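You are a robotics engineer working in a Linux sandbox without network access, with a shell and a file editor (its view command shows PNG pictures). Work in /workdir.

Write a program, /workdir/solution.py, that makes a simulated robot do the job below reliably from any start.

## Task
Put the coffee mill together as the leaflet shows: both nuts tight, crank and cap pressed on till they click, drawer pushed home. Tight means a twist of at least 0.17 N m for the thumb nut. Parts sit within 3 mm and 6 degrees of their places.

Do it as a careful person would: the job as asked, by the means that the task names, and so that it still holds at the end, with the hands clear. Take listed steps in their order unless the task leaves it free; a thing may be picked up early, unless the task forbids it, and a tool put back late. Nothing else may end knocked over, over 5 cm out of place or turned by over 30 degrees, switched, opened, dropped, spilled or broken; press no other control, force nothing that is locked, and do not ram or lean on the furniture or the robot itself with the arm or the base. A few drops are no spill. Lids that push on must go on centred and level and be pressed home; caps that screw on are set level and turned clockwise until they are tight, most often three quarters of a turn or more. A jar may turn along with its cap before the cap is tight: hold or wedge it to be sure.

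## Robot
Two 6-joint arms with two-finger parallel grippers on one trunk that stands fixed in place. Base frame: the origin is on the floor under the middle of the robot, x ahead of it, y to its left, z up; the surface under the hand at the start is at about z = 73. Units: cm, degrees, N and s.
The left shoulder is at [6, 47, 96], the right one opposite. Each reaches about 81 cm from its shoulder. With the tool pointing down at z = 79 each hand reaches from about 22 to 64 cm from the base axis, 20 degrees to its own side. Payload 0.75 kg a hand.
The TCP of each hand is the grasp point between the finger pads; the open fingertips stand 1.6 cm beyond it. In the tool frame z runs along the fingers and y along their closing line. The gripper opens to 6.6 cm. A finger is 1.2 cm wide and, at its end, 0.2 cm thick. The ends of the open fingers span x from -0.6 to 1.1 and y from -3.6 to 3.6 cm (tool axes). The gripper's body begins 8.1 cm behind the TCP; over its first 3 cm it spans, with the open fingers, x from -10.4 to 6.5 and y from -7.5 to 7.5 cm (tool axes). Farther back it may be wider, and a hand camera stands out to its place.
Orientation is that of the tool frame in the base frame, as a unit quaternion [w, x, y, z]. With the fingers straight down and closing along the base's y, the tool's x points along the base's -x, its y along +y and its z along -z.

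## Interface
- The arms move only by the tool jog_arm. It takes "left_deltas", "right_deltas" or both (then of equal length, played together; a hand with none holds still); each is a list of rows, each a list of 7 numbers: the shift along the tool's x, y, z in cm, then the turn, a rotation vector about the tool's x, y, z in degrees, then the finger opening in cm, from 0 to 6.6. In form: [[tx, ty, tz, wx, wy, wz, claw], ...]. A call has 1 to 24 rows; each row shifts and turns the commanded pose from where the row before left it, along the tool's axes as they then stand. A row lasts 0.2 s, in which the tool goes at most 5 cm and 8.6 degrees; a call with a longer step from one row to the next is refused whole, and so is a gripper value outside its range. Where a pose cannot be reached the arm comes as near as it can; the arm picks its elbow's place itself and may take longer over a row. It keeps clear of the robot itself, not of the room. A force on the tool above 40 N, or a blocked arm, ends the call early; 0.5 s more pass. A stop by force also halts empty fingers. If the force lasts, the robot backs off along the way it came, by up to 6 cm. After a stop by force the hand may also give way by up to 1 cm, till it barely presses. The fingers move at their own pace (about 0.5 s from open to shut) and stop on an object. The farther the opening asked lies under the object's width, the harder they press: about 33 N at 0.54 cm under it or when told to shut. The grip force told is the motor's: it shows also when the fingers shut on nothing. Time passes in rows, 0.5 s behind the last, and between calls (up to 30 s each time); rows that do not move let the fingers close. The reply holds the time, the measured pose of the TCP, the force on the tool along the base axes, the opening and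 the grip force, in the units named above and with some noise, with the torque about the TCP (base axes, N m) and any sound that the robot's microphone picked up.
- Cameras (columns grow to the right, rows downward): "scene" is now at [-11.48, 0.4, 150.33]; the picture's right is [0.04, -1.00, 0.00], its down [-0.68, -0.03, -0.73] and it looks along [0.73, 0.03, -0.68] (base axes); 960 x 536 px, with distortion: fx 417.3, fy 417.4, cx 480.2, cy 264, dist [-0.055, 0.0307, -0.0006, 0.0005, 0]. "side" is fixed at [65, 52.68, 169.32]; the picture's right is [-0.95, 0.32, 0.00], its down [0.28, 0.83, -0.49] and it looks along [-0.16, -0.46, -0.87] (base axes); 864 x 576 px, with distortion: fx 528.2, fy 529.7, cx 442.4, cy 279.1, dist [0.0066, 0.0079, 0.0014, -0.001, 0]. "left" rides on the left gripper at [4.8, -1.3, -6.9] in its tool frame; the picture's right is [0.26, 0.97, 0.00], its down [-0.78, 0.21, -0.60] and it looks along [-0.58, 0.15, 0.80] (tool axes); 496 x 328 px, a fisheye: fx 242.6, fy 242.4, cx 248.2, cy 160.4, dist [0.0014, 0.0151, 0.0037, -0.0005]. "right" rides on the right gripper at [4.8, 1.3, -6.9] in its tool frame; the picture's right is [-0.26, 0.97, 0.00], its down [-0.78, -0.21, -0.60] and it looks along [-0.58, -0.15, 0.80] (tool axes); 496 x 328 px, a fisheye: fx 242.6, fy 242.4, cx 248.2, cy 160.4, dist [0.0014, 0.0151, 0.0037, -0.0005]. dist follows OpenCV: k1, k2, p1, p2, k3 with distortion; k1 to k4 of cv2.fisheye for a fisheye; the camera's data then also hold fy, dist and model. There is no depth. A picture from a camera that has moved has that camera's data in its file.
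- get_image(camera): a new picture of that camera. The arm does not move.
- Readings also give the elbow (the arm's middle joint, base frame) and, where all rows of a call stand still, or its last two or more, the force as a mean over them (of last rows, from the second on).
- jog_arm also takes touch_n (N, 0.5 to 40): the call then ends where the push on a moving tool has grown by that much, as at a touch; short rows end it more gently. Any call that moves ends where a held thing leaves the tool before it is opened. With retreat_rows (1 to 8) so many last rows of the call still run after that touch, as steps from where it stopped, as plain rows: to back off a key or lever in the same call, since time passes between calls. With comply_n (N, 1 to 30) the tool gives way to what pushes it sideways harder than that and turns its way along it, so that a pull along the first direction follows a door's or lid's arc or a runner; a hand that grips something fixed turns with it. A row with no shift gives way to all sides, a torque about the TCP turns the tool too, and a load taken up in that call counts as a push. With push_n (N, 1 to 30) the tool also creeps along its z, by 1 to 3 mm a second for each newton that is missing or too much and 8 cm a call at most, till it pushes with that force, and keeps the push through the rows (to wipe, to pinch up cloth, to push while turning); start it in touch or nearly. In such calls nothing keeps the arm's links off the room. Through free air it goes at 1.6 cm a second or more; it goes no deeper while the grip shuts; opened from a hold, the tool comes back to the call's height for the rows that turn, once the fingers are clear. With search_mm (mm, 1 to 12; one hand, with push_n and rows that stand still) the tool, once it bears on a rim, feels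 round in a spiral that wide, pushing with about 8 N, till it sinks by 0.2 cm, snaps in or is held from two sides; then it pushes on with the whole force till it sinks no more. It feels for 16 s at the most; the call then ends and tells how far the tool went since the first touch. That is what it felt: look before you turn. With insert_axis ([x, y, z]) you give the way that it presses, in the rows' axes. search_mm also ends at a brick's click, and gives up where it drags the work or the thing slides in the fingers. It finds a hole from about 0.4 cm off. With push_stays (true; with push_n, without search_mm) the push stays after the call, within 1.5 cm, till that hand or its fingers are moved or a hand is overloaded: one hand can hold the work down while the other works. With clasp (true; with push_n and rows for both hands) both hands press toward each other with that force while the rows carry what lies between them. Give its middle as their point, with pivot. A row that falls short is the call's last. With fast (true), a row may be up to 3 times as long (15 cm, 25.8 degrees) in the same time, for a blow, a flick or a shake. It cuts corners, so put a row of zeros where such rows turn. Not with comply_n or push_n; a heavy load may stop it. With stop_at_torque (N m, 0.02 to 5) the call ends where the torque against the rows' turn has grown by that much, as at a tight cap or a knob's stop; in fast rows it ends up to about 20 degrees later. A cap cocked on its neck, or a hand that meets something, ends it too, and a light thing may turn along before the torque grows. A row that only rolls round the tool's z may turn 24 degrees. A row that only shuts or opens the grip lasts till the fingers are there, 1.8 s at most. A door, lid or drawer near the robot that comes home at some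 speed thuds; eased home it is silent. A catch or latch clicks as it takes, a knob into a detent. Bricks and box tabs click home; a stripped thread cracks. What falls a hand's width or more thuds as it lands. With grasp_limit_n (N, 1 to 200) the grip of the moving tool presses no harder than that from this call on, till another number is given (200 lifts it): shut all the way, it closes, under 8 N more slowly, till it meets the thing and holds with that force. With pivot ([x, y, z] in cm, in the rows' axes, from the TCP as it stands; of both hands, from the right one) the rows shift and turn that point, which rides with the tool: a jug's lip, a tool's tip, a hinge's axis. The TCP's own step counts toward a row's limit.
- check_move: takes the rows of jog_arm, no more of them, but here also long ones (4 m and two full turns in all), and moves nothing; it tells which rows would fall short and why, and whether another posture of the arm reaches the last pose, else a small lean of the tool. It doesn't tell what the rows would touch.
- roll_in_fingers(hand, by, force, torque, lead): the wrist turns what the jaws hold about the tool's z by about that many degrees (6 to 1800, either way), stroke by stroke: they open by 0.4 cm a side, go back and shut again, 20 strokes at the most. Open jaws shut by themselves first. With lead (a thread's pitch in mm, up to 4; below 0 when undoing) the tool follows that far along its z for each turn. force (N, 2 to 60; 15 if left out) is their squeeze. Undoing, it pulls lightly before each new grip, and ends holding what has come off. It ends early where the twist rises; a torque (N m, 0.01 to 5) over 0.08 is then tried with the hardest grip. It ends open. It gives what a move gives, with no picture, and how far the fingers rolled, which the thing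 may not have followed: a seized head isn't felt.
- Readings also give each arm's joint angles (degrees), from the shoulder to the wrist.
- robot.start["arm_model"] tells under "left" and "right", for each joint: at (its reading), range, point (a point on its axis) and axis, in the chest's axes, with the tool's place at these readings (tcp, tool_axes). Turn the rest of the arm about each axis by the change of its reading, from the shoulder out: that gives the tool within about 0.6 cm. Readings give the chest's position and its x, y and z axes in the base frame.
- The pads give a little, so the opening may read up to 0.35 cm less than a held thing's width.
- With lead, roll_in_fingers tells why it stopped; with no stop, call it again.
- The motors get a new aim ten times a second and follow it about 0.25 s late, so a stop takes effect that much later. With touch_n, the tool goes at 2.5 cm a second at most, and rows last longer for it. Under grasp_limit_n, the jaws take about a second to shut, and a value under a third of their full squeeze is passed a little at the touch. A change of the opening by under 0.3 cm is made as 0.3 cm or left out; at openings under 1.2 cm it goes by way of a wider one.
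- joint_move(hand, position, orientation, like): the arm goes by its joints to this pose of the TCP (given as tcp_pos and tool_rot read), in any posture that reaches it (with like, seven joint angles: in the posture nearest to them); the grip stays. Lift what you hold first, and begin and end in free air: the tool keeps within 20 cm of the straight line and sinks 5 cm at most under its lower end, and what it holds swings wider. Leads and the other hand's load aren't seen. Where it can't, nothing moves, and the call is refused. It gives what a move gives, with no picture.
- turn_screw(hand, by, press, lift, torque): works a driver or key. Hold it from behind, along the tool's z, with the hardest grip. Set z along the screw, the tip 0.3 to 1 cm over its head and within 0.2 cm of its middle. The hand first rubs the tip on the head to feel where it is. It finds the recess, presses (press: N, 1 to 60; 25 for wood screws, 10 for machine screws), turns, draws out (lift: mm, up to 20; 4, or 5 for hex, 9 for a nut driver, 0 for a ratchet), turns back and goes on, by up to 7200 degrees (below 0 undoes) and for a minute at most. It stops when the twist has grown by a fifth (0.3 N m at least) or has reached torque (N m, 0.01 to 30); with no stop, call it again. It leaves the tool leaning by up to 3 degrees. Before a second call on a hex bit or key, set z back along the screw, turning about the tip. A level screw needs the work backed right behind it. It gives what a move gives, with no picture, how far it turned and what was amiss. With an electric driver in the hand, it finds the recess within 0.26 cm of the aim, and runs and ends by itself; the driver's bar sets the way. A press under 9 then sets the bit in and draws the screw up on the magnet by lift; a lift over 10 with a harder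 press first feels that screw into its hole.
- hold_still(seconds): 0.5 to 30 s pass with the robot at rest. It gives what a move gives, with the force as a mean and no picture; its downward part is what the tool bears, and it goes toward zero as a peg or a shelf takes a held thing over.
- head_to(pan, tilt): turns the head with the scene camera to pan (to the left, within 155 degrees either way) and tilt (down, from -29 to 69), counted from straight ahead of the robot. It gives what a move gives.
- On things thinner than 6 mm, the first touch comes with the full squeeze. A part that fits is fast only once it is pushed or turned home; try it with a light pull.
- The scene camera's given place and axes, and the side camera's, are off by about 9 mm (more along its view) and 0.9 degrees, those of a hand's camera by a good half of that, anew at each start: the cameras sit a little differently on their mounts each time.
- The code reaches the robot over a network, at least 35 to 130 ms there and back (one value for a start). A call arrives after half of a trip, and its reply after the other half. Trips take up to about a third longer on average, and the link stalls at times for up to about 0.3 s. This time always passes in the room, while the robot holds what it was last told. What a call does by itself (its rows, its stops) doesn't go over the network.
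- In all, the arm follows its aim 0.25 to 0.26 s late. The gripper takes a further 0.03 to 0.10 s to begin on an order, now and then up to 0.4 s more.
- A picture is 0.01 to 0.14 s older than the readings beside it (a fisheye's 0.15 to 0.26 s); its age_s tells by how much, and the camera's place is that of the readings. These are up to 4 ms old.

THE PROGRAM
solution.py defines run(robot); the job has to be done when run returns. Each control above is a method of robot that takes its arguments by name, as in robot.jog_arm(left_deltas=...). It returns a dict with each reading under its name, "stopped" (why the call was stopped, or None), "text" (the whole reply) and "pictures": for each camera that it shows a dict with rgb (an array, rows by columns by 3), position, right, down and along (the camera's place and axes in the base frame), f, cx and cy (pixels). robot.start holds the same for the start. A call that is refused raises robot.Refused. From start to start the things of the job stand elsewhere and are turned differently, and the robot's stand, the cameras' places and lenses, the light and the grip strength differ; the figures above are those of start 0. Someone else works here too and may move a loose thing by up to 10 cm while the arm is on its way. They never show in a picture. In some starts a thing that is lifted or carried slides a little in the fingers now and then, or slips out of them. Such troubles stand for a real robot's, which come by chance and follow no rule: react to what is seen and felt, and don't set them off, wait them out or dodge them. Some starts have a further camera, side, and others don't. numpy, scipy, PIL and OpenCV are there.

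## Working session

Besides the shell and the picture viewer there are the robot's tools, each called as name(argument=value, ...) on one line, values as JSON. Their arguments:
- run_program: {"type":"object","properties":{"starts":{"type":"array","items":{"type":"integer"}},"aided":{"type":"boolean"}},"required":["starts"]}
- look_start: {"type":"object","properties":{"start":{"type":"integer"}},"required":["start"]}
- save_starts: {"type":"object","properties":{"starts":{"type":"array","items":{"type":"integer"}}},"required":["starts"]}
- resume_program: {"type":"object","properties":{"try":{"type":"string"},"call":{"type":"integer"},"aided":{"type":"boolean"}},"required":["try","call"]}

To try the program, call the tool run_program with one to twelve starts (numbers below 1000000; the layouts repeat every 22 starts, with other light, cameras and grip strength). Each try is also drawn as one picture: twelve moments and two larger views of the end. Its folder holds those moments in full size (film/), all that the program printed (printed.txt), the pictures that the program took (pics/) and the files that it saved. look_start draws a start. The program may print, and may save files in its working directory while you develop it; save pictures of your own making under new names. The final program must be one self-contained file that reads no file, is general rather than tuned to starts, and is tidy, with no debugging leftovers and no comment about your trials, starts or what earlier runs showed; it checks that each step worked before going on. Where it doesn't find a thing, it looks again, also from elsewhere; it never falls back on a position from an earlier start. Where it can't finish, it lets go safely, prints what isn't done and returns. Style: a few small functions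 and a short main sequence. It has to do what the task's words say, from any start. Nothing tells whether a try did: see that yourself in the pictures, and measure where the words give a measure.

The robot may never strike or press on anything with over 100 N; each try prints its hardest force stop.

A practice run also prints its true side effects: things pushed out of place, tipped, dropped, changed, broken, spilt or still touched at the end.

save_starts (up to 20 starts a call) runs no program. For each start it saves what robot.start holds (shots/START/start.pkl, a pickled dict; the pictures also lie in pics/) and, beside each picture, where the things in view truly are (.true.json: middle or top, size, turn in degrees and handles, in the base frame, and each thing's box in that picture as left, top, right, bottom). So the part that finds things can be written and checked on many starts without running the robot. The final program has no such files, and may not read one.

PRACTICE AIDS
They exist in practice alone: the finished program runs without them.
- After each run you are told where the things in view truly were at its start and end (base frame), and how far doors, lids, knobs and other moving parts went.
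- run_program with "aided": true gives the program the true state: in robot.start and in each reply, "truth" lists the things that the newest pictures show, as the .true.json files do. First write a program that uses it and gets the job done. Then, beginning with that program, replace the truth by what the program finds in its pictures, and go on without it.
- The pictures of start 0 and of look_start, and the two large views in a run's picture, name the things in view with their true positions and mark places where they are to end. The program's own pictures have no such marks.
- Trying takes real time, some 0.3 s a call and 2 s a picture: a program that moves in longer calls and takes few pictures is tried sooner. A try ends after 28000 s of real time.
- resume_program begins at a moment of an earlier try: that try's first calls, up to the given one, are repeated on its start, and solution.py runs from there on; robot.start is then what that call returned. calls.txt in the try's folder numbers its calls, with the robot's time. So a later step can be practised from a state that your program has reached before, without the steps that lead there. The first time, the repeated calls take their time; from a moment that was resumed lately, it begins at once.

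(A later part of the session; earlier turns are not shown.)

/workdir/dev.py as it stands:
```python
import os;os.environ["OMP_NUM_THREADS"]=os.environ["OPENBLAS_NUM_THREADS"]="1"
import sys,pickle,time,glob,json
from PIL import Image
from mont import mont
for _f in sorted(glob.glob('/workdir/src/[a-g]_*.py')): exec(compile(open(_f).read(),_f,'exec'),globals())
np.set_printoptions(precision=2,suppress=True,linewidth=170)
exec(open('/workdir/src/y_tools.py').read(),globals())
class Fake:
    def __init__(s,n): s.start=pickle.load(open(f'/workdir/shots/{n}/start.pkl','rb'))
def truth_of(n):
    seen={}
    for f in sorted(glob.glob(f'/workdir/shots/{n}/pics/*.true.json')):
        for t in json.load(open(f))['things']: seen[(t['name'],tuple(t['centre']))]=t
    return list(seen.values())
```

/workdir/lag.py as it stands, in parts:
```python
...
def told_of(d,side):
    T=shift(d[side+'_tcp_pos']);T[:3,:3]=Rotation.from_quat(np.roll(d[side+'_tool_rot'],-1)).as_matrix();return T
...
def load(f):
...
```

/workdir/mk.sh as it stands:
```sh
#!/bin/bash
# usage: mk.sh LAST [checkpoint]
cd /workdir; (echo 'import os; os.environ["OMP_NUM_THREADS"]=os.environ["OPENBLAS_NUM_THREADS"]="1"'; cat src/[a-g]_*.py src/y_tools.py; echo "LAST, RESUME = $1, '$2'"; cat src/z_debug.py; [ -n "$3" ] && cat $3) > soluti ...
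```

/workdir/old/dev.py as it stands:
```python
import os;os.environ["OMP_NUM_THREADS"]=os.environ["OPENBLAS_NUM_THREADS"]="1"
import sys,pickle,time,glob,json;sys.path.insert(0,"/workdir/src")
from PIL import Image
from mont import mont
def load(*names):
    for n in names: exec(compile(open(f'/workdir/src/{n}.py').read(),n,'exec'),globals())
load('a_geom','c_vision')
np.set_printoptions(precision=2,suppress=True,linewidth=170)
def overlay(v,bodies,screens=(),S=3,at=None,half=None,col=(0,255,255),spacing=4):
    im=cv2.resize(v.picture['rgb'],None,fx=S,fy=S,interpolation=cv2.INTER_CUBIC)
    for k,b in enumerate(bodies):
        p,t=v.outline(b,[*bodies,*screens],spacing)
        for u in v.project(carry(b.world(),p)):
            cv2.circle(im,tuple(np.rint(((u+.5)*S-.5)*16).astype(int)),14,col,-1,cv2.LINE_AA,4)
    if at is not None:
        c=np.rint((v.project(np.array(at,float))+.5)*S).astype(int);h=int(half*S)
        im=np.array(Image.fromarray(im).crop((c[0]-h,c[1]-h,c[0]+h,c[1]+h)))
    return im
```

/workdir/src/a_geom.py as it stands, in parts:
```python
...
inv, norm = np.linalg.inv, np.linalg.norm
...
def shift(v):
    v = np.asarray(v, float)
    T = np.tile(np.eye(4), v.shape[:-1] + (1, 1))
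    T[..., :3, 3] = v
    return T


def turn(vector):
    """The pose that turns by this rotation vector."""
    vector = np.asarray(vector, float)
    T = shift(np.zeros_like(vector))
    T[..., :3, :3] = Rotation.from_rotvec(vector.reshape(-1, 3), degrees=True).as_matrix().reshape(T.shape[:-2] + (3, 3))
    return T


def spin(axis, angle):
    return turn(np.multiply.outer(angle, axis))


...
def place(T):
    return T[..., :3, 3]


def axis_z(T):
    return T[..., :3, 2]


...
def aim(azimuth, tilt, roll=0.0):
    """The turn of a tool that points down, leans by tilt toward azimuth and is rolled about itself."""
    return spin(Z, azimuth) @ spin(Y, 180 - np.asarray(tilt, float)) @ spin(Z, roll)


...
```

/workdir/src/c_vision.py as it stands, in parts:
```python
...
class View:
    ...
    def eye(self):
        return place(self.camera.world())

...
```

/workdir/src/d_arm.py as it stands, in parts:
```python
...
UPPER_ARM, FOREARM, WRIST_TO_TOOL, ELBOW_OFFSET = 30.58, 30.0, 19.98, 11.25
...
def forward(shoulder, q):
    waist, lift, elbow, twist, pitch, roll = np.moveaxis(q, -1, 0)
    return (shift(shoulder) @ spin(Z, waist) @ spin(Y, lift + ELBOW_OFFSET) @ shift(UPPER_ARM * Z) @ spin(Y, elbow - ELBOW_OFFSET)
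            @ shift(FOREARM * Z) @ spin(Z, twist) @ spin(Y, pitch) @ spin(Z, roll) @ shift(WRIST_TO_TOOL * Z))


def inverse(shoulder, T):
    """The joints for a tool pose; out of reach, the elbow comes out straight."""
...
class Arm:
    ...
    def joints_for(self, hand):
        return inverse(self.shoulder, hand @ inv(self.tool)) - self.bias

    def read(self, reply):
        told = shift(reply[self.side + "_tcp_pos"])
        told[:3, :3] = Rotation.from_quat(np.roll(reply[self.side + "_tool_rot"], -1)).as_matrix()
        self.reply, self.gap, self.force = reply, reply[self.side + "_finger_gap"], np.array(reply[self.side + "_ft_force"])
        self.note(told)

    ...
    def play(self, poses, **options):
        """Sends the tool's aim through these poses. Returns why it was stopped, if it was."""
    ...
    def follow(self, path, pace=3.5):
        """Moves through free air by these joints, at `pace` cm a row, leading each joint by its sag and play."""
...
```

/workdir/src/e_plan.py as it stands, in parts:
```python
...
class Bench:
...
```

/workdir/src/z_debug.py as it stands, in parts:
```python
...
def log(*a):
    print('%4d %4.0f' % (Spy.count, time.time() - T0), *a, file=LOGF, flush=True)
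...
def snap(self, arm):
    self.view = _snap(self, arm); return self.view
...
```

```bash
cd /workdir; cat > lag4.py <<'EOF'
from lag import *
def grav(sh,q):
    a=np.radians(q[...,1]+ELBOW_OFFSET);b=np.radians(q[...,1]+q[...,2])
    T=forward(sh,q);W=spin(Z,q[...,0]);zt=axis_z(T);out=W[...,:3,0]
    return np.sin(a),np.sin(b),(zt*out).sum(-1)
for n in (0,1):
  rows,start=pickle.load(open(f'runs/018_start{n}/rows.pkl','rb'))
  for s in('left','right'):
    sh=np.array([6.0,47 if s=='left' else -47,96]);T=shift([33,.85*sh[1],104])@aim(0,0)
    l0={(0,'left'):[0.27,-0.97,-0.05,-0.07,-0.06,0.17],(0,'right'):[-0.1,-1.14,0.14,0.02,0.17,0.01],(1,'left'):[0.16,-1.02,0.02,-0.07,-0.08,0.28],(1,'right'):[0.04,-1.2,0.21,-0.01,0.05,-0.19]}[n,s]
    sent=forward(sh,inverse(sh,T)-l0);qp=inverse(sh,sent);L=[]
    for side,rs,opt,d in rows:
        if side!=s: continue
        for r in rs: sent=sent@shift(r[:3])@turn(r[3:6])
        q=inverse(sh,told_of(d,s));L.append((q,q-qp,inverse(sh,sent)-q,len(rs)));qp=q
    q,dq,lead,nr=map(np.array,zip(*L))
    print(n,s)
    for j in range(6):
        print('  j',j,*['%s %s n%d %.2f±%.2f |'%(nm,'+-'[sg<0],m.sum(),lead[m,j].mean(),lead[m,j].std()) for nm,mm in(('long',nr>3),('fine',nr==1)) for sg in(1,-1) for m in [mm&(dq[:,j]*sg>.15)] if m.sum()])
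EOF
python3 lag4.py
```

```text
0 left
  j 0 long + n28 -0.00±0.11 | long - n29 -0.14±0.10 | fine + n2 -0.06±0.04 | fine - n6 -0.31±0.05 |
  j 1 long + n41 0.42±0.20 | long - n36 -1.24±0.33 | fine + n49 0.45±0.13 |
  j 2 long + n52 -0.08±0.28 | long - n26 -0.79±0.46 | fine + n19 -0.05±0.43 | fine - n29 -0.78±0.34 |
  j 3 long + n36 -0.46±0.31 | long - n41 -0.84±0.60 | fine + n23 -0.54±0.39 | fine - n26 -0.77±0.48 |
  j 4 long + n29 0.05±0.29 | long - n48 -0.32±0.26 | fine + n11 -0.06±0.33 | fine - n31 -0.21±0.26 |
  j 5 long + n44 0.42±0.56 | long - n34 0.14±0.41 | fine + n30 0.37±0.52 | fine - n23 0.13±0.36 |
0 right
  j 0 long + n23 0.05±0.13 | long - n33 -0.17±0.11 | fine + n2 0.23±0.06 | fine - n3 -0.13±0.11 |
  j 1 long + n40 0.83±0.17 | long - n33 -1.00±0.40 | fine + n59 0.77±0.21 |
  j 2 long + n47 -0.50±0.39 | long - n27 -1.60±0.38 | fine + n14 -0.94±0.55 | fine - n29 -1.56±0.29 |
  j 3 long + n37 0.74±0.41 | long - n37 0.55±0.38 | fine + n27 0.51±0.44 | fine - n22 0.51±0.34 |
  j 4 long + n30 0.14±0.30 | long - n43 -0.21±0.32 | fine + n8 0.08±0.40 | fine - n29 -0.09±0.30 |
  j 5 long + n34 -0.32±0.38 | long - n40 -0.37±0.50 | fine + n29 -0.25±0.50 | fine - n31 -0.13±0.54 |
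1 left
  j 0 long + n28 0.13±0.13 | long - n32 0.11±0.11 | fine - n6 -0.09±0.09 |
  j 1 long + n42 0.55±0.25 | long - n36 -1.14±0.33 | fine + n48 0.60±0.18 |
  j 2 long + n52 -0.29±0.35 | long - n26 -1.02±0.39 | fine + n24 -0.37±0.59 | fine - n27 -0.98±0.43 |
  j 3 long + n35 -0.52±0.40 | long - n42 -0.76±0.46 | fine + n33 -0.35±0.43 | fine - n29 -0.56±0.36 |
  j 4 long + n31 0.03±0.29 | long - n47 -0.22±0.27 | fine + n14 0.09±0.24 | fine - n41 -0.25±0.36 |
  j 5 long + n44 0.36±0.48 | long - n34 0.02±0.45 | fine + n29 0.04±0.39 | fine - n36 -0.07±0.44 |
1 right
  j 0 long + n23 -0.20±0.19 | long - n31 -0.39±0.13 | fine + n4 -0.06±0.07 | fine - n5 -0.41±0.03 |
  j 1 long + n42 0.88±0.34 | long - n32 -0.96±0.27 | fine + n55 0.87±0.20 |
  j 2 long + n46 -0.68±0.42 | long - n26 -1.76±0.72 | fine + n17 -0.84±0.31 | fine - n28 -1.64±0.42 |
  j 3 long + n36 0.61±0.40 | long - n37 0.49±0.69 | fine + n37 0.38±0.47 | fine - n27 0.48±0.51 |
  j 4 long + n30 0.27±0.40 | long - n44 -0.11±0.30 | fine + n15 0.18±0.34 | fine - n38 -0.07±0.26 |
  j 5 long + n33 -0.07±0.69 | long - n40 -0.21±0.64 | fine + n28 -0.03±0.60 | fine - n36 0.11±0.52 |
```

```bash
cd /workdir; cat > lag4.py <<'EOF'
from lag import *
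def grav(sh,q):
    a=np.radians(q[...,1]+ELBOW_OFFSET);b=np.radians(q[...,1]+q[...,2])
    T=forward(sh,q);W=spin(Z,q[...,0]);zt=axis_z(T);out=W[...,:3,0]
    return np.sin(a),np.sin(b),(zt*out).sum(-1)
for n in (0,1):
  rows,start=pickle.load(open(f'runs/018_start{n}/rows.pkl','rb'))
  for s in('left','right'):
    sh=np.array([6.0,47 if s=='left' else -47,96]);sent=shift([33,.85*sh[1],104])@aim(0,0);qp=inverse(sh,sent);L=[]
    for side,rs,opt,d in rows:
        if side!=s: continue
        for r in rs: sent=sent@shift(r[:3])@turn(r[3:6])
        q=inverse(sh,told_of(d,s));L.append((q,q-qp,inverse(sh,sent)-q,len(rs)));qp=q
    q,dq,lead,nr=map(np.array,zip(*L))
    print(n,s,'last',q[-1],lead[-1],dq[-1])
    for j in range(6):
        print('  j',j,*['%s %s n%d %.2f±%.2f |'%(nm,'+-'[sg<0],m.sum(),lead[m,j].mean(),lead[m,j].std()) for nm,mm in(('long',nr>3),('fine',nr==1)) for sg in(1,-1) for m in [mm&(dq[:,j]*sg>.15)] if m.sum()])
EOF
python3 lag4.py
```

```text
0 left last [-14.52 -14.79 109.83   0.    84.49 -14.29] [ 0.2  -0.96 -0.1  -0.11  0.33 -0.23] [  9.38 -13.9    8.71 -13.84  10.96 -26.16]
  j 0 long + n28 0.08±0.11 | long - n29 -0.15±0.08 | fine + n2 0.07±0.05 | fine - n6 -0.19±0.04 |
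  j 1 long + n41 -0.45±0.21 | long - n36 -2.10±0.30 | fine + n49 -0.41±0.13 |
  j 2 long + n52 -0.14±0.27 | long - n26 -0.86±0.45 | fine + n19 -0.17±0.41 | fine - n29 -0.86±0.33 |
  j 3 long + n36 0.30±0.29 | long - n41 -0.20±0.58 | fine + n23 0.12±0.34 | fine - n26 -0.16±0.46 |
  j 4 long + n29 0.09±0.27 | long - n48 -0.29±0.27 | fine + n11 -0.06±0.31 | fine - n31 -0.19±0.24 |
  j 5 long + n44 0.20±0.54 | long - n34 -0.14±0.36 | fine + n30 0.15±0.49 | fine - n23 -0.08±0.34 |
0 right last [ 14.37 -14.85 109.84   0.25  84.59  14.35] [-0.05 -0.92 -0.11 -0.35  0.24 -0.03] [-0.03 -0.11  0.1   0.    0.01 -0.03]
  j 0 long + n23 0.18±0.09 | long - n33 -0.14±0.08 | fine + n2 0.24±0.06 | fine - n3 -0.13±0.08 |
  j 1 long + n40 -0.30±0.16 | long - n33 -2.05±0.34 | fine + n59 -0.39±0.20 |
  j 2 long + n47 -0.07±0.29 | long - n27 -1.06±0.30 | fine + n14 -0.21±0.48 | fine - n29 -0.92±0.27 |
  j 3 long + n37 0.34±0.30 | long - n37 -0.03±0.41 | fine + n27 0.27±0.33 | fine - n22 0.06±0.38 |
  j 4 long + n30 -0.00±0.20 | long - n43 -0.27±0.25 | fine + n8 -0.13±0.22 | fine - n29 -0.29±0.24 |
  j 5 long + n34 0.07±0.37 | long - n40 -0.22±0.35 | fine + n29 -0.01±0.32 | fine - n31 -0.12±0.35 |
1 left last [-14.39 -14.91 110.11   0.23  84.39 -14.3 ] [ 0.07 -0.84 -0.38 -0.33  0.44 -0.22] [  9.44 -13.97   9.17 -13.58  10.53 -26.32]
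  j 0 long + n28 0.03±0.11 | long - n32 -0.09±0.09 | fine - n6 -0.15±0.09 |
  j 1 long + n42 -0.44±0.26 | long - n36 -2.11±0.33 | fine + n48 -0.39±0.17 |
  j 2 long + n52 -0.12±0.34 | long - n26 -0.83±0.36 | fine + n24 -0.18±0.56 | fine - n27 -0.80±0.44 |
  j 3 long + n35 0.25±0.44 | long - n42 -0.19±0.52 | fine + n33 0.33±0.52 | fine - n29 -0.07±0.49 |
  j 4 long + n31 -0.02±0.29 | long - n47 -0.29±0.25 | fine + n14 0.03±0.19 | fine - n41 -0.31±0.33 |
  j 5 long + n44 0.20±0.48 | long - n34 -0.24±0.44 | fine + n29 -0.03±0.46 | fine - n36 -0.26±0.47 |
1 right last [ 14.69 -14.87 109.9   -0.03  84.86  14.47] [-0.37 -0.89 -0.16 -0.07 -0.04 -0.14] [-0.08 -0.02  0.05 -0.08  0.1  -0.19]
  j 0 long + n23 0.17±0.14 | long - n31 -0.12±0.13 | fine + n4 0.16±0.08 | fine - n5 -0.18±0.05 |
  j 1 long + n42 -0.38±0.27 | long - n32 -2.11±0.28 | fine + n55 -0.39±0.18 |
  j 2 long + n46 -0.09±0.32 | long - n26 -1.04±0.51 | fine + n17 -0.12±0.37 | fine - n28 -0.85±0.35 |
  j 3 long + n36 0.24±0.33 | long - n37 -0.12±0.58 | fine + n37 0.12±0.45 | fine - n27 -0.13±0.51 |
  j 4 long + n30 0.05±0.26 | long - n44 -0.25±0.21 | fine + n15 -0.11±0.32 | fine - n38 -0.26±0.31 |
  j 5 long + n33 0.19±0.58 | long - n40 -0.17±0.43 | fine + n28 0.15±0.43 | fine - n36 0.02±0.40 |
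```

```bash
cd /workdir; cat > lag5.py <<'EOF'
from lag import *
sets=[]
for run,ns in(('018',(0,1)),('017',(0,1,3,4))):
 for n in ns:
  rows,start=pickle.load(open(f'runs/{run}_start{n}/rows.pkl','rb'))
  for s in('left','right'):
    sh=np.array([6.0,47 if s=='left' else -47,96]);T0=shift([33,.85*sh[1],104] if run=='018' else start[s+'_tcp_pos'])@aim(0,0);rel=np.eye(4);L=[];qp=inverse(sh,T0)
    for side,rs,opt,d in rows:
        if side!=s: continue
        if d.get('stopped') or 'push_n' in opt: break
        P=[rel]
        for r in rs: rel=rel@shift(r[:3])@turn(r[3:6]);P.append(rel)
        q=inverse(sh,told_of(d,s));P=inverse(sh,T0@np.array(P));sg=np.zeros(6)
        for j in range(6):
            k=np.flatnonzero(np.abs(P[:,j]-P[-1,j])>2)
            sg[j]=np.sign(P[-1,j]-P[k[-1],j]) if len(k) else np.sign((q-qp)[j])*(abs(q-qp)[j]>.2)
        L.append((rel,q,sg,len(rs)));qp=q
    sets.append((run,n,s,sh,T0,*map(np.array,zip(*L))))
def model(p,sh,q,sg):
    reach=norm((place(forward(sh,q))-sh)[:,:2],axis=1)/60-1
    fore=np.sin(np.radians(q[:,1]+q[:,2]))-1
    m=p[:6]+p[6:12]*sg
    m[:,1]+=reach*(p[12]+p[13]*sg[:,1]);m[:,2]+=reach*(p[14]+p[15]*sg[:,2])
    return m
def res(x,split=False):
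    out=[]
    for k,(run,n,s,sh,T0,rel,q,sg,nr) in enumerate(sets):
        D=x[16+3*k:19+3*k]*(run=='017')
        r=(inverse(sh,shift(D)@T0@rel)-q-model(x,sh,q,sg));out.append(np.where(sg!=0,r,np.nan) if split else (r*(sg!=0)).ravel())
    return out if split else np.r_[np.concatenate(out),x[16:]*.01]
x=least_squares(res,np.zeros(16+3*len(sets)),loss='soft_l1',f_scale=.2).x
print(x[:6],x[6:12],x[12:16])
for k,r in enumerate(res(x,True)): print(sets[k][:3],x[16+3*k:19+3*k],np.nanmean(r,0),np.nanstd(r,0))
EOF
python3 lag5.py
```

```text
[-0.02 -1.15 -0.49  0.08 -0.09 -0.03] [0.11 0.88 0.4  0.18 0.14 0.13] [-1.56  0.75 -0.06  0.03]
('018', 0, 'left') [0. 0. 0.] [-0.02 -0.05 -0.   -0.05 -0.01  0.07] [0.09 0.17 0.34 0.45 0.27 0.47]
('018', 0, 'right') [-0. -0.  0.] [ 0.03 -0.01 -0.05  0.08 -0.05 -0.03] [0.1  0.16 0.33 0.36 0.23 0.34]
('018', 1, 'left') [-0. -0.  0.] [-0.01 -0.03  0.02 -0.02 -0.06 -0.03] [0.11 0.19 0.41 0.51 0.28 0.48]
('018', 1, 'right') [-0.  0. -0.] [ 0.03 -0.04 -0.03 -0.04 -0.02  0.07] [0.14 0.21 0.38 0.46 0.26 0.47]
('017', 0, 'left') [ 0.07 -0.07  0.63] [ 0.04  0.11  0.05 -0.14  0.13  0.03] [0.15 0.24 0.35 0.3  0.22 0.35]
('017', 0, 'right') [0.2  0.03 0.51] [-0.12  0.06  0.03  0.01  0.05  0.02] [0.16 0.2  0.28 0.25 0.22 0.3 ]
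('017', 1, 'left') [ 0.2  -0.03  0.67] [ 0.15  0.06 -0.1  -0.12  0.07  0.05] [0.17 0.3  0.44 0.37 0.27 0.37]
('017', 1, 'right') [ 0.22 -0.03  0.57] [-0.2   0.05  0.05 -0.06  0.03  0.04] [0.16 0.26 0.35 0.39 0.26 0.38]
('017', 3, 'left') [0.31 0.12 0.78] [0.32 0.07 0.05 0.09 0.07 0.08] [0.15 0.25 0.27 0.36 0.25 0.39]
('017', 3, 'right') [ 0.05 -0.15  0.55] [-0.29  0.06  0.06  0.28  0.02 -0.07] [0.14 0.25 0.3  0.37 0.25 0.34]
('017', 4, 'left') [0.13 0.04 0.6 ] [ 0.21 -0.03 -0.06  0.02  0.04  0.  ] [0.13 0.2  0.3  0.29 0.25 0.31]
('017', 4, 'right') [ 0.21 -0.17  0.62] [-0.26  0.05  0.05 -0.18 -0.01  0.14] [0.17 0.27 0.32 0.28 0.26 0.26]
```

```bash
cd /workdir; cat >> lag5.py <<'EOF'
rs=res(x,True);fr=np.arange(.01,8,.002)
for j in range(6):
    tot=0
    for st,r in zip(sets[:4],rs):
        m=~np.isnan(r[:,j]);v=r[m,j]-r[m,j].mean()
        pw=[np.abs(np.exp(2j*np.pi*fr[:,None]*(st[6][m,j]+k*v))@v)**2*2/len(v)/(v@v) for k in (0,1)];tot=tot+np.array(pw)/4
    print(j,[(round(1/fr[t.argmax()],3),round(t.max(),2)) for t in tot], 'autocorr',np.mean([np.nanmean(r[1:,j]*r[:-1,j])/np.nanvar(r[:,j]) for r in rs[:4]]).round(2))
print(np.ma.corrcoef(np.ma.masked_invalid(np.concatenate(rs[:4])).T).data)
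EOF
python3 lag5.py | tail -12
```

```text
0 [(np.float64(20.0), np.float64(0.12)), (np.float64(20.0), np.float64(0.12))] autocorr 0.17
1 [(np.float64(0.135), np.float64(0.06)), (np.float64(7.246), np.float64(0.06))] autocorr 0.29
2 [(np.float64(2.075), np.float64(0.06)), (np.float64(2.674), np.float64(0.06))] autocorr 0.26
3 [(np.float64(62.5), np.float64(0.16)), (np.float64(62.5), np.float64(0.16))] autocorr 0.4
4 [(np.float64(35.714), np.float64(0.06)), (np.float64(35.714), np.float64(0.07))] autocorr 0.19
5 [(np.float64(100.0), np.float64(0.07)), (np.float64(0.296), np.float64(0.07))] autocorr 0.24
[[ 1.   -0.01  0.02 -0.31 -0.12  0.38]
 [-0.01  1.   -0.74 -0.01  0.46  0.03]
 [ 0.02 -0.74  1.    0.03 -0.73 -0.07]
 [-0.31 -0.01  0.03  1.    0.03 -0.92]
 [-0.12  0.46 -0.73  0.03  1.   -0.03]
 [ 0.38  0.03 -0.07 -0.92 -0.03  1.  ]]
```

```bash
cd /workdir; cat > lag6.py <<'EOF'
from lag import *
rows,start=pickle.load(open('runs/018_start0/rows.pkl','rb'))
for s in('left','right'):
    sh=np.array([6.0,47 if s=='left' else -47,96])
    D=[d for side,_,_,d in rows if side==s]
    q=np.array([inverse(sh,told_of(d,s)) for d in D]);j=np.array([d[s+'_joint angles'] for d in D])
    print(q[5],j[5]);print(q[60],j[60])
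    A=np.c_[j,np.ones(len(j))];c=np.linalg.lstsq(A,q,rcond=None)[0];print(c.T.round(2));r=q-A@c;print(r.std(0));print(np.corrcoef(r.T))
EOF
python3 lag6.py; grep -n "jog" runs/018_start0/log.txt | sed -n 20,24p; python3 -c "
import pickle
rows,start=pickle.load(open('/workdir/runs/018_start0/rows.pkl','rb'))
for r in rows[20:28]: print(r[3]['left_tool_rot'],r[3]['left_tcp_pos'],r[3]['left_joint angles'])"
```

```text
[-49.34  49.6   56.33  33.85  46.78 123.95] [  49.4   49.6    0.    56.3  -34.1   46.8 -123.8]
[ -36.03   50.12   60.61  -45.32   28.92 -121.95] [ 36.   50.1   0.   60.6  45.3  28.9 122. ]
[[-1.    0.   -0.    0.   -0.    0.    0.   -0.31]
 [-0.    1.    0.   -0.    0.   -0.   -0.    0.37]
 [ 0.    0.   -0.    1.   -0.    0.    0.   -0.41]
 [ 0.   -0.    0.   -0.   -1.   -0.    0.    0.11]
 [-0.   -0.01  0.   -0.01 -0.    0.99 -0.    1.06]
 [-0.    0.   -0.    0.   -0.    0.   -1.   -0.1 ]]
[0.03 0.05 0.09 0.14 0.09 0.15]
[[ 1.    0.03 -0.09 -0.24  0.22  0.24]
 [ 0.03  1.   -0.72 -0.03  0.6   0.04]
 [-0.09 -0.72  1.   -0.06 -0.78  0.05]
 [-0.24 -0.03 -0.06  1.    0.03 -0.92]
 [ 0.22  0.6  -0.78  0.03  1.   -0.01]
 [ 0.24  0.04  0.05 -0.92 -0.01  1.  ]]
[  50.73   40.8    71.49  -30.86   20.1  -142.61] [  50.7   40.8    0.    71.6  -31.    20.  -142.5]
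[ 29.38  45.62  62.17  46.2   42.56 112.67] [ 29.4  45.7   0.   62.1  46.3  42.6 112.6]
[[ 1.    0.    0.    0.   -0.    0.   -0.   -0.12]
 [ 0.    1.   -0.   -0.    0.    0.   -0.    0.11]
 [-0.    0.   -0.    1.   -0.   -0.    0.    0.  ]
 [ 0.    0.    0.    0.    1.    0.   -0.   -0.45]
 [ 0.   -0.   -0.   -0.    0.    1.   -0.    0.26]
 [-0.   -0.    0.   -0.    0.   -0.    1.    0.47]]
[0.04 0.05 0.09 0.14 0.09 0.14]
[[ 1.   -0.11  0.05 -0.32 -0.15  0.36]
 [-0.11  1.   -0.73 -0.1   0.62  0.15]
 [ 0.05 -0.73  1.    0.23 -0.74 -0.22]
 [-0.32 -0.1   0.23  1.   -0.15 -0.92]
 [-0.15  0.62 -0.74 -0.15  1.    0.14]
 [ 0.36  0.15 -0.22 -0.92  0.14  1.  ]]
37:  22   13    jog l 8 claw 6.6  pos [44.29, -3.25, 101.42] F [7.0, -12.2, -1.7] M [-0.09, -0.09, -0.16] gap 6.6 0.1 
39:  23   13    jog l 7 claw 6.6  pos [52.26, -2.95, 95.41] F [-8.2, 11.0, 0.2] M [0.15, -0.03, 0.13] gap 6.6 0.0 
41:  24   14    jog l 5 claw 6.6  pos [52.13, -2.86, 92.57] F [1.0, -1.6, 2.7] M [0.07, 0.13, 0.17] gap 6.6 0.2 
43:  25   15    jog l 1 claw 6.6  pos [52.15, -2.88, 91.95] F [-4.5, 8.1, 2.1] M [0.11, 0.14, 0.17] gap 6.6 0.0 
45:  26   15    jog l 1 claw 6.6  pos [52.16, -3.12, 91.63] F [-5.5, 8.1, 1.9] M [0.1, 0.13, 0.25] gap 6.6 0.1 
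[0.056, 0.882, -0.118, 0.453] [52.26, -2.95, 95.41] [56.3, 45.8, 0.0, 55.0, -49.7, 45.2, -113.4]
[0.057, 0.882, -0.116, 0.454] [52.13, -2.86, 92.57] [56.4, 47.1, 0.0, 58.1, -53.4, 42.5, -108.1]
[0.053, 0.882, -0.119, 0.453] [52.15, -2.88, 91.95] [56.4, 47.7, 0.0, 58.1, -54.0, 42.4, -107.8]
[0.056, 0.881, -0.118, 0.455] [52.16, -3.12, 91.63] [56.5, 48.2, 0.0, 58.1, -54.6, 41.8, -106.8]
[0.065, 0.927, -0.214, 0.301] [42.41, 1.14, 99.91] [57.7, 26.3, 0.0, 71.7, -23.3, 52.9, -138.9]
[0.068, 0.927, -0.213, 0.3] [50.61, 1.02, 93.88] [50.2, 39.5, 0.0, 60.7, -19.1, 48.0, -146.9]
[0.066, 0.928, -0.214, 0.298] [50.39, 1.15, 90.82] [50.3, 40.8, 0.0, 64.1, -20.5, 43.9, -144.9]
[0.065, 0.929, -0.214, 0.296] [50.39, 1.13, 90.52] [50.3, 41.1, 0.0, 64.0, -20.5, 43.9, -144.9]
```

```bash
cd /workdir; cat > x4.py <<'EOF'
def run(robot):
    b=Bench(robot);a=b.arms[0];s='left'
    p=np.array([55,0,92]);H=shift(p)@aim(-45,45,180)
    a.follow([a.joints_for(shift(4*Z)@H)]);a.follow([a.joints_for(H)])
    def show(tag,d):
        a.read(d);log(tag,'%.1f'%d['time_s'],d[s+'_tcp_pos'],d[s+'_tool_rot'],d[s+'_joint angles'],a.q,d[s+'_ft_force'])
    for k in range(6): show('zero',robot.jog_arm(left_deltas=[[0]*6+[6.6]]))
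    for k in range(6): show('hold',robot.hold_still(seconds=.5))
    for k in range(4):
        b.snap(a);log('pic',place(a.told),a.q)
    for k in range(4): show('other',robot.jog_arm(right_deltas=[[0]*6+[6.6]]))
    for k in range(14):
        a.play([forward(a.shoulder,inverse(a.shoulder,a.sent)+[0,0,0,0,.15,0])]);show('pitch',a.reply);b.snap(a);log('   pic',a.q,a.lead())
EOF
./mk.sh 0 "" x4.py
```

```text
1283 solution.py
```

run_program(starts=[0], aided=true)

```text
start 0: the program ran to its end; ended at 36 s after 50 calls; force stops 0; side effects: none; picture: runs/019_start0/film.png
truly, at the start (base frame, cm): burr spindle middle [65.2, 10.2, 79.5], turned -70.0 degrees; burr ring middle [40.7, -2.2, 74.9], turned 144.0 degrees; bean hopper middle [59.3, -12.5, 77.2], turned -173.0 degrees; hopper lid middle [41.8, -26.8, 75.4], turned -149.0 degrees; setting collar middle [50.7, -37.5, 73.6], turned -27.0 degrees; grounds drawer middle [44.7, 13.8, 76.4], turned -93.0 degrees; thumb nut middle [48.7, -13.7, 75.3], turned -56.0 degrees; thumb nut middle [52.2, -25.7, 75.3], turned 2.0 degrees; mill crank middle [58.5, 35.9, 74.8], turned 25.0 degrees; spindle cap middle [63.3, -35.6, 73.9], turned 179.0 degrees; mill box middle [55.5, 0.5, 79.1], turned -90.0 degrees; coffee mill board middle [54.5, 0.5, 73.7], turned -90.0 degrees
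truly, at the end (base frame, cm): burr spindle middle [65.2, 10.2, 79.5], turned -70.0 degrees; burr ring middle [40.7, -2.2, 74.9], turned 144.0 degrees; bean hopper middle [59.3, -12.5, 77.2], turned -173.0 degrees; hopper lid middle [41.8, -26.8, 75.4], turned -149.0 degrees; setting collar middle [50.7, -37.5, 73.6], turned -27.0 degrees; grounds drawer middle [44.7, 13.8, 76.4], turned -93.0 degrees; thumb nut middle [48.7, -13.7, 75.3], turned -56.0 degrees; thumb nut middle [52.2, -25.7, 75.3], turned 2.0 degrees; mill crank middle [58.5, 35.9, 74.8], turned 25.0 degrees; spindle cap middle [63.3, -35.6, 73.9], turned 179.0 degrees; mill box middle [55.5, 0.5, 79.1], turned -90.0 degrees; coffee mill board middle [54.5, 0.5, 73.7], turned -90.0 degrees; coffee mill leaflet middle [80.4, 26.2, 86.3], turned -92.0 degrees
```

```bash
cd /workdir; cut -c10-200 runs/019_start0/log.txt
```

```text
   followed left q [ -43.   40.   60.   -4.   35. -175.] miss [-0.42  0.32 -0.22  1.99  0.22 -2.15] [-0.06 -0.09 -0.29]
   followed left q [ -43.   42.   63.   -4.   29. -175.] miss [-0.4   0.29 -0.21  1.6  -0.03 -1.83] [-0.09 -0.19 -0.2 ]
 zero 7.5 [54.94, 0.33, 91.78] [0.15, 0.852, -0.356, 0.353] [43.1, 42.5, 0.0, 63.5, 4.1, 29.0, 174.9] [ -43.09   42.42   63.52   -3.8    29.03 -175.18] [0.8, -0.9, 2.2]
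 zero 8.3 [54.92, 0.33, 91.74] [0.15, 0.852, -0.356, 0.353] [43.1, 42.5, 0.0, 63.5, 4.1, 29.0, 174.9] [ -43.11   42.41   63.62   -3.79   28.94 -175.2 ] [1.7, -1.1, 2.6]
 zero 9.1 [54.91, 0.33, 91.71] [0.15, 0.852, -0.356, 0.352] [43.1, 42.5, 0.0, 63.6, 4.1, 29.0, 174.9] [ -43.1    42.45   63.55   -3.87   29.07 -175.15] [0.2, -0.3, 3.5]
 zero 9.9 [54.91, 0.35, 91.66] [0.151, 0.853, -0.356, 0.352] [43.1, 42.5, 0.0, 63.6, 4.0, 29.0, 175.0] [ -43.06   42.46   63.64   -4.11   28.98 -174.98] [-0.3, 1.4, 3.1]
 zero 10.8 [54.9, 0.35, 91.64] [0.151, 0.853, -0.356, 0.352] [43.1, 42.5, 0.0, 63.6, 4.0, 29.0, 175.0] [ -43.06   42.45   63.69   -4.11   28.94 -174.99] [-1.4, 0.7, 2.6]
 zero 11.6 [54.9, 0.35, 91.61] [0.151, 0.852, -0.357, 0.352] [43.1, 42.5, 0.0, 63.6, 4.0, 29.0, 175.0] [ -43.04   42.47   63.73   -4.27   28.87 -174.69] [-1.1, 1.4, 3.4]
 hold 12.7 [54.88, 0.34, 91.57] [0.151, 0.852, -0.357, 0.351] [43.1, 42.5, 0.0, 63.6, 4.0, 29.0, 175.0] [ -43.05   42.51   63.67   -4.32   28.98 -174.67] [-1.0, 2.0, 2.8]
 hold 13.8 [54.87, 0.34, 91.54] [0.151, 0.852, -0.357, 0.351] [43.1, 42.6, 0.0, 63.6, 4.0, 29.0, 175.0] [ -43.06   42.52   63.73   -4.32   28.92 -174.67] [-0.3, 1.3, 2.7]
 hold 14.9 [54.87, 0.33, 91.52] [0.151, 0.852, -0.357, 0.351] [43.1, 42.6, 0.0, 63.6, 4.0, 28.9, 175.0] [ -43.07   42.55   63.71   -4.31   28.9  -174.68] [-0.5, 1.9, 2.9]
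 hold 16.1 [54.87, 0.33, 91.49] [0.151, 0.852, -0.357, 0.351] [43.1, 42.6, 0.0, 63.7, 4.0, 28.9, 175.0] [ -43.07   42.57   63.74   -4.31   28.86 -174.68] [-1.9, 1.0, 1.7]
 hold 17.2 [54.86, 0.33, 91.47] [0.15, 0.853, -0.357, 0.35] [43.1, 42.6, 0.0, 63.7, 4.0, 28.9, 175.0] [ -43.1    42.63   63.57   -4.06   29.13 -174.95] [0.2, 2.3, 2.9]
 hold 18.3 [54.84, 0.31, 91.43] [0.15, 0.853, -0.357, 0.35] [43.1, 42.6, 0.0, 63.7, 4.0, 28.9, 175.0] [ -43.13   42.66   63.6    -4.03   29.07 -175.  ] [-1.2, 1.9, 1.4]
 pic [55.02  0.44 91.52] [ -42.93   42.65   63.49   -4.16   29.08 -174.75]
 pic [55.02  0.44 91.52] [ -42.93   42.65   63.49   -4.16   29.08 -174.75]
 pic [55.02  0.44 91.51] [ -42.93   42.66   63.49   -4.16   29.08 -174.75]
 pic [55.02  0.44 91.51] [ -42.93   42.66   63.49   -4.16   29.08 -174.75]
 other 19.7 [54.83, 0.31, 91.4] [0.15, 0.853, -0.357, 0.35] [43.1, 42.6, 0.0, 63.7, 4.0, 28.9, 175.0] [ -43.14   42.66   63.66   -4.02   29.01 -175.  ] [-1.7, 1.8, 1.7]
 other 20.5 [54.83, 0.3, 91.39] [0.15, 0.853, -0.357, 0.35] [43.1, 42.7, 0.0, 63.7, 4.0, 28.9, 175.0] [ -43.15   42.68   63.63   -4.01   29.01 -175.02] [-1.8, 2.0, 1.9]
 other 21.3 [54.85, 0.33, 91.39] [0.15, 0.853, -0.357, 0.35] [43.1, 42.7, 0.0, 63.7, 4.0, 28.9, 175.0] [ -43.11   42.67   63.66   -4.07   29.   -174.94] [-1.3, 0.8, 1.6]
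 other 22.1 [54.84, 0.33, 91.38] [0.15, 0.853, -0.357, 0.349] [43.1, 42.7, 0.0, 63.7, 4.0, 28.9, 175.0] [ -43.1    42.7    63.57   -4.14   29.16 -174.9 ] [-1.2, 1.7, 1.8]
 pitch 22.9 [54.84, 0.33, 91.35] [0.15, 0.853, -0.357, 0.35] [43.1, 42.7, 0.0, 63.7, 4.0, 28.9, 175.0] [ -43.12   42.68   63.72   -4.07   28.93 -174.95] [3.4, -3.0, 2.7]
    pic [ -42.95   42.78   63.46   -4.17   29.03 -174.74] [-0.63  0.06  0.19  2.06 -0.04 -2.36]
 pitch 23.9 [54.72, 0.43, 91.21] [0.148, 0.855, -0.358, 0.346] [43.1, 42.7, 0.0, 63.7, 3.9, 29.4, 175.1] [ -43.14   42.65   63.78   -3.88   29.47 -175.1 ] [-7.9, 7.7, 0.0]
    pic [ -42.96   42.73   63.52   -4.02   29.61 -174.9 ] [-0.62  0.11  0.12  1.89 -0.47 -2.18]
 pitch 24.8 [54.72, 0.42, 91.21] [0.148, 0.855, -0.358, 0.346] [43.1, 42.7, 0.0, 63.7, 3.9, 29.4, 175.1] [ -43.15   42.66   63.75   -3.87   29.48 -175.12] [-6.0, 6.5, 0.7]
    pic [ -42.97   42.76   63.5    -4.     29.61 -174.91] [-0.61  0.09  0.13  1.87 -0.3  -2.16]
 pitch 25.8 [54.73, 0.42, 91.2] [0.148, 0.855, -0.358, 0.346] [43.1, 42.7, 0.0, 63.7, 3.9, 29.4, 175.2] [ -43.14   42.68   63.73   -3.88   29.48 -175.1 ] [-0.3, 0.3, 2.1]
    pic [ -42.97   42.78   63.48   -3.97   29.59 -174.97] [-0.6   0.07  0.14  1.83 -0.13 -2.09]
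 pitch 26.9 [54.65, 0.52, 91.04] [0.146, 0.857, -0.358, 0.341] [43.1, 42.7, 0.0, 63.7, 3.8, 30.0, 175.2] [ -43.14   42.77   63.58   -3.72   30.19 -175.33] [-6.2, 5.1, 1.2]
    pic [ -42.96   42.8    63.5    -3.88   30.14 -175.04] [-0.61  0.06  0.11  1.73 -0.53 -2.01]
 pitch 28.1 [54.65, 0.51, 91.03] [0.146, 0.857, -0.358, 0.341] [43.2, 42.8, 0.0, 63.7, 3.7, 30.0, 175.2] [ -43.15   42.79   63.56   -3.7    30.19 -175.34] [-3.4, 3.0, 1.6]
    pic [ -42.96   42.81   63.51   -3.88   30.12 -175.03] [-0.6   0.05  0.09  1.72 -0.35 -2.01]
 pitch 29.0 [54.66, 0.51, 91.03] [0.146, 0.857, -0.358, 0.341] [43.2, 42.8, 0.0, 63.7, 3.7, 30.0, 175.2] [ -43.14   42.81   63.53   -3.71   30.21 -175.33] [-2.1, 2.4, 2.2]
    pic [ -42.96   42.81   63.51   -3.88   30.12 -175.02] [-0.6   0.06  0.08  1.71 -0.19 -2.01]
 pitch 29.9 [54.6, 0.57, 90.86] [0.146, 0.857, -0.359, 0.34] [43.2, 42.8, 0.0, 63.9, 3.7, 29.9, 175.3] [ -43.11   42.78   63.86   -3.93   30.02 -175.03] [-4.6, 4.0, -0.5]
    pic [ -42.96   42.82   63.7    -3.82   30.59 -175.08] [-0.6   0.05 -0.11  1.64 -0.5  -1.94]
 pitch 31.1 [54.54, 0.63, 90.83] [0.144, 0.858, -0.359, 0.337] [43.2, 42.8, 0.0, 63.8, 3.6, 30.5, 175.4] [ -43.14   42.78   63.73   -3.62   30.56 -175.34] [-1.5, 1.8, 1.2]
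    pic [ -42.96   42.84   63.56   -3.74   30.59 -175.13] [-0.59  0.03  0.02  1.55 -0.36 -1.87]
 pitch 32.0 [54.54, 0.63, 90.82] [0.144, 0.858, -0.359, 0.337] [43.2, 42.8, 0.0, 63.8, 3.6, 30.4, 175.4] [ -43.14   42.78   63.74   -3.62   30.55 -175.33] [-0.8, 2.1, 1.4]
    pic [ -42.96   42.85   63.57   -3.74   30.58 -175.13] [-0.59  0.02 -0.    1.54 -0.19 -1.87]
 pitch 33.0 [54.54, 0.62, 90.81] [0.144, 0.858, -0.359, 0.337] [43.2, 42.8, 0.0, 63.8, 3.6, 30.4, 175.4] [ -43.15   42.81   63.72   -3.61   30.55 -175.35] [-1.5, 1.8, 1.7]
    pic [ -42.96   42.86   63.57   -3.74   30.57 -175.13] [-0.59  0.02 -0.02  1.53 -0.02 -1.86]
 pitch 33.9 [54.49, 0.6, 90.74] [0.145, 0.859, -0.358, 0.335] [43.2, 42.8, 0.0, 63.8, 3.8, 30.6, 175.3] [ -43.16   42.88   63.63   -3.82   30.74 -175.39] [-6.5, 5.1, 1.2]
    pic [ -42.98   42.91   63.47   -3.96   30.92 -175.14] [-0.57 -0.03  0.08  1.75 -0.21 -1.84]
 pitch 34.9 [54.47, 0.6, 90.72] [0.145, 0.86, -0.358, 0.334] [43.2, 42.8, 0.0, 63.7, 3.9, 30.7, 175.3] [ -43.16   42.92   63.54   -3.83   30.94 -175.44] [-4.9, 3.2, 0.7]
    pic [ -42.97   42.92   63.44   -3.97   30.97 -175.14] [-0.56 -0.04  0.1   1.75 -0.11 -1.83]
 pitch 35.9 [54.43, 0.74, 90.65] [0.141, 0.86, -0.359, 0.333] [43.2, 42.8, 0.0, 63.7, 3.3, 31.1, 175.6] [ -43.2    42.79   63.78   -3.14   31.07 -175.83] [-5.8, 6.4, 0.1]
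    pic [ -42.99   42.92   63.47   -3.41   31.27 -175.43] [-0.55 -0.03  0.06  1.18 -0.25 -1.53]
```

```bash
cd /workdir; cat > x4.py <<'EOF'
def run(robot):
    b=Bench(robot);a=b.arms[0];s='left'
    p=np.array([55,0,92]);H=shift(p)@aim(-45,45,150)
    a.follow([a.joints_for(shift(4*Z)@H)]);a.follow([a.joints_for(H)])
    robot.hold_still(seconds=20)
    for j,d,wig in ((4,.1,0),(4,.1,2),(0,.03,0),(0,.03,2),(5,.15,0),(2,.1,0),(2,.1,2),(1,.05,0),(1,.05,2)):
        out=[];q0=np.array(a.reply['left_joint angles'])
        b.snap(a);q0=a.q
        for k in range(14):
            T=forward(a.shoulder,inverse(a.shoulder,a.sent)+d*np.eye(6)[j])
            a.play([T@spin(Z,wig),T] if wig else [T]);b.snap(a);out.append(a.q-q0)
        log(j,d,wig,np.array(out)[:,j],'others',np.diff(out,axis=0).std(0))
EOF
./mk.sh 0 "" x4.py
```

```text
1282 solution.py
```

run_program(starts=[0], aided=true)

```text
start 0: the program ran to its end; ended at 164 s after 265 calls; force stops 0; side effects: none; picture: runs/020_start0/film.png
truly, at the start (base frame, cm): burr spindle middle [65.2, 10.2, 79.5], turned -70.0 degrees; burr ring middle [40.7, -2.2, 74.9], turned 144.0 degrees; bean hopper middle [59.3, -12.5, 77.2], turned -173.0 degrees; hopper lid middle [41.8, -26.8, 75.4], turned -149.0 degrees; setting collar middle [50.7, -37.5, 73.6], turned -27.0 degrees; grounds drawer middle [44.7, 13.8, 76.4], turned -93.0 degrees; thumb nut middle [48.7, -13.7, 75.3], turned -56.0 degrees; thumb nut middle [52.2, -25.7, 75.3], turned 2.0 degrees; mill crank middle [58.5, 35.9, 74.8], turned 25.0 degrees; spindle cap middle [63.3, -35.6, 73.9], turned 179.0 degrees; mill box middle [55.5, 0.5, 79.1], turned -90.0 degrees; coffee mill board middle [54.5, 0.5, 73.7],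 turned -90.0 degrees
truly, at the end (base frame, cm): burr spindle middle [65.2, 10.2, 79.5], turned -70.0 degrees; burr ring middle [40.7, -2.2, 74.9], turned 144.0 degrees; bean hopper middle [59.3, -12.5, 77.2], turned -173.0 degrees; hopper lid middle [41.8, -26.8, 75.4], turned -149.0 degrees; setting collar middle [50.7, -37.5, 73.6], turned -27.0 degrees; grounds drawer middle [44.7, 13.8, 76.4], turned -93.0 degrees; thumb nut middle [48.7, -13.7, 75.3], turned -56.0 degrees; thumb nut middle [52.2, -25.7, 75.3], turned 2.0 degrees; mill crank middle [58.5, 35.9, 74.8], turned 25.0 degrees; spindle cap middle [63.3, -35.6, 73.9], turned 179.0 degrees; mill box middle [55.5, 0.5, 79.1], turned -90.0 degrees; coffee mill board middle [54.5, 0.5, 73.7], turned -90.0 degrees; coffee mill leaflet middle [80.4, 26.2, 86.3], turned -92.0 degrees
```

```bash
cd /workdir; cut -c10-200 runs/020_start0/log.txt
```

```text
   followed left q [-44.  40.  59.  -2.  35. 152.] miss [-0.06  0.13  0.33  0.29 -0.26 -0.16] [-0.04  0.02 -0.35]
   followed left q [-44.  43.  63.  -2.  29. 153.] miss [-0.07 -0.01 -0.    0.13 -0.03 -0.08] [-0.03 -0.05  0.02]
 4 0.1 0 [-0.01 -0.01  0.07  0.1   0.39  0.38  0.4   1.26  1.27  1.26  1.27  1.2   1.19  1.7 ] others [0.01 0.03 0.06 0.25 0.26 0.14]
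 4 0.1 2 [0.26 0.3  0.15 0.36 0.53 0.36 0.65 0.67 0.75 0.78 1.2  1.39 1.08 1.15] others [0.01 0.02 0.07 0.29 0.19 0.5 ]
 0 0.03 0 [0.   0.01 0.01 0.02 0.02 0.03 0.15 0.15 0.16 0.17 0.23 0.24 0.25 0.25] others [0.03 0.02 0.04 0.14 0.07 0.19]
 0 0.03 2 [0.14 0.2  0.21 0.21 0.23 0.29 0.3  0.3  0.34 0.39 0.4  0.44 0.45 0.51] others [0.02 0.04 0.1  0.29 0.12 0.41]
 5 0.15 0 [-0.   -0.    1.31  1.32  1.39  1.38  1.4   1.38  1.38  1.82  1.83  1.84  1.83  1.84] others [0.02 0.03 0.08 0.26 0.13 0.36]
 2 0.1 0 [0.   0.   0.   0.36 0.34 0.35 0.39 0.55 0.72 1.03 1.26 1.19 1.18 1.19] others [0.02 0.03 0.13 0.12 0.18 0.14]
 2 0.1 2 [0.1  0.22 0.6  0.62 0.63 0.73 1.01 0.98 1.05 0.97 1.09 1.11 1.37 1.53] others [0.01 0.02 0.13 0.3  0.11 0.4 ]
 1 0.05 0 [-0.01 -0.    0.01  0.02  0.03  0.03  0.03  0.05  0.07  0.08  0.1   0.1   0.13  0.17] others [0.01 0.01 0.11 0.03 0.25 0.04]
 1 0.05 2 [0.18 0.17 0.18 0.21 0.23 0.5  0.57 0.56 0.57 0.6  0.72 0.74 0.8  0.77] others [0.01 0.08 0.09 0.25 0.26 0.3 ]
```

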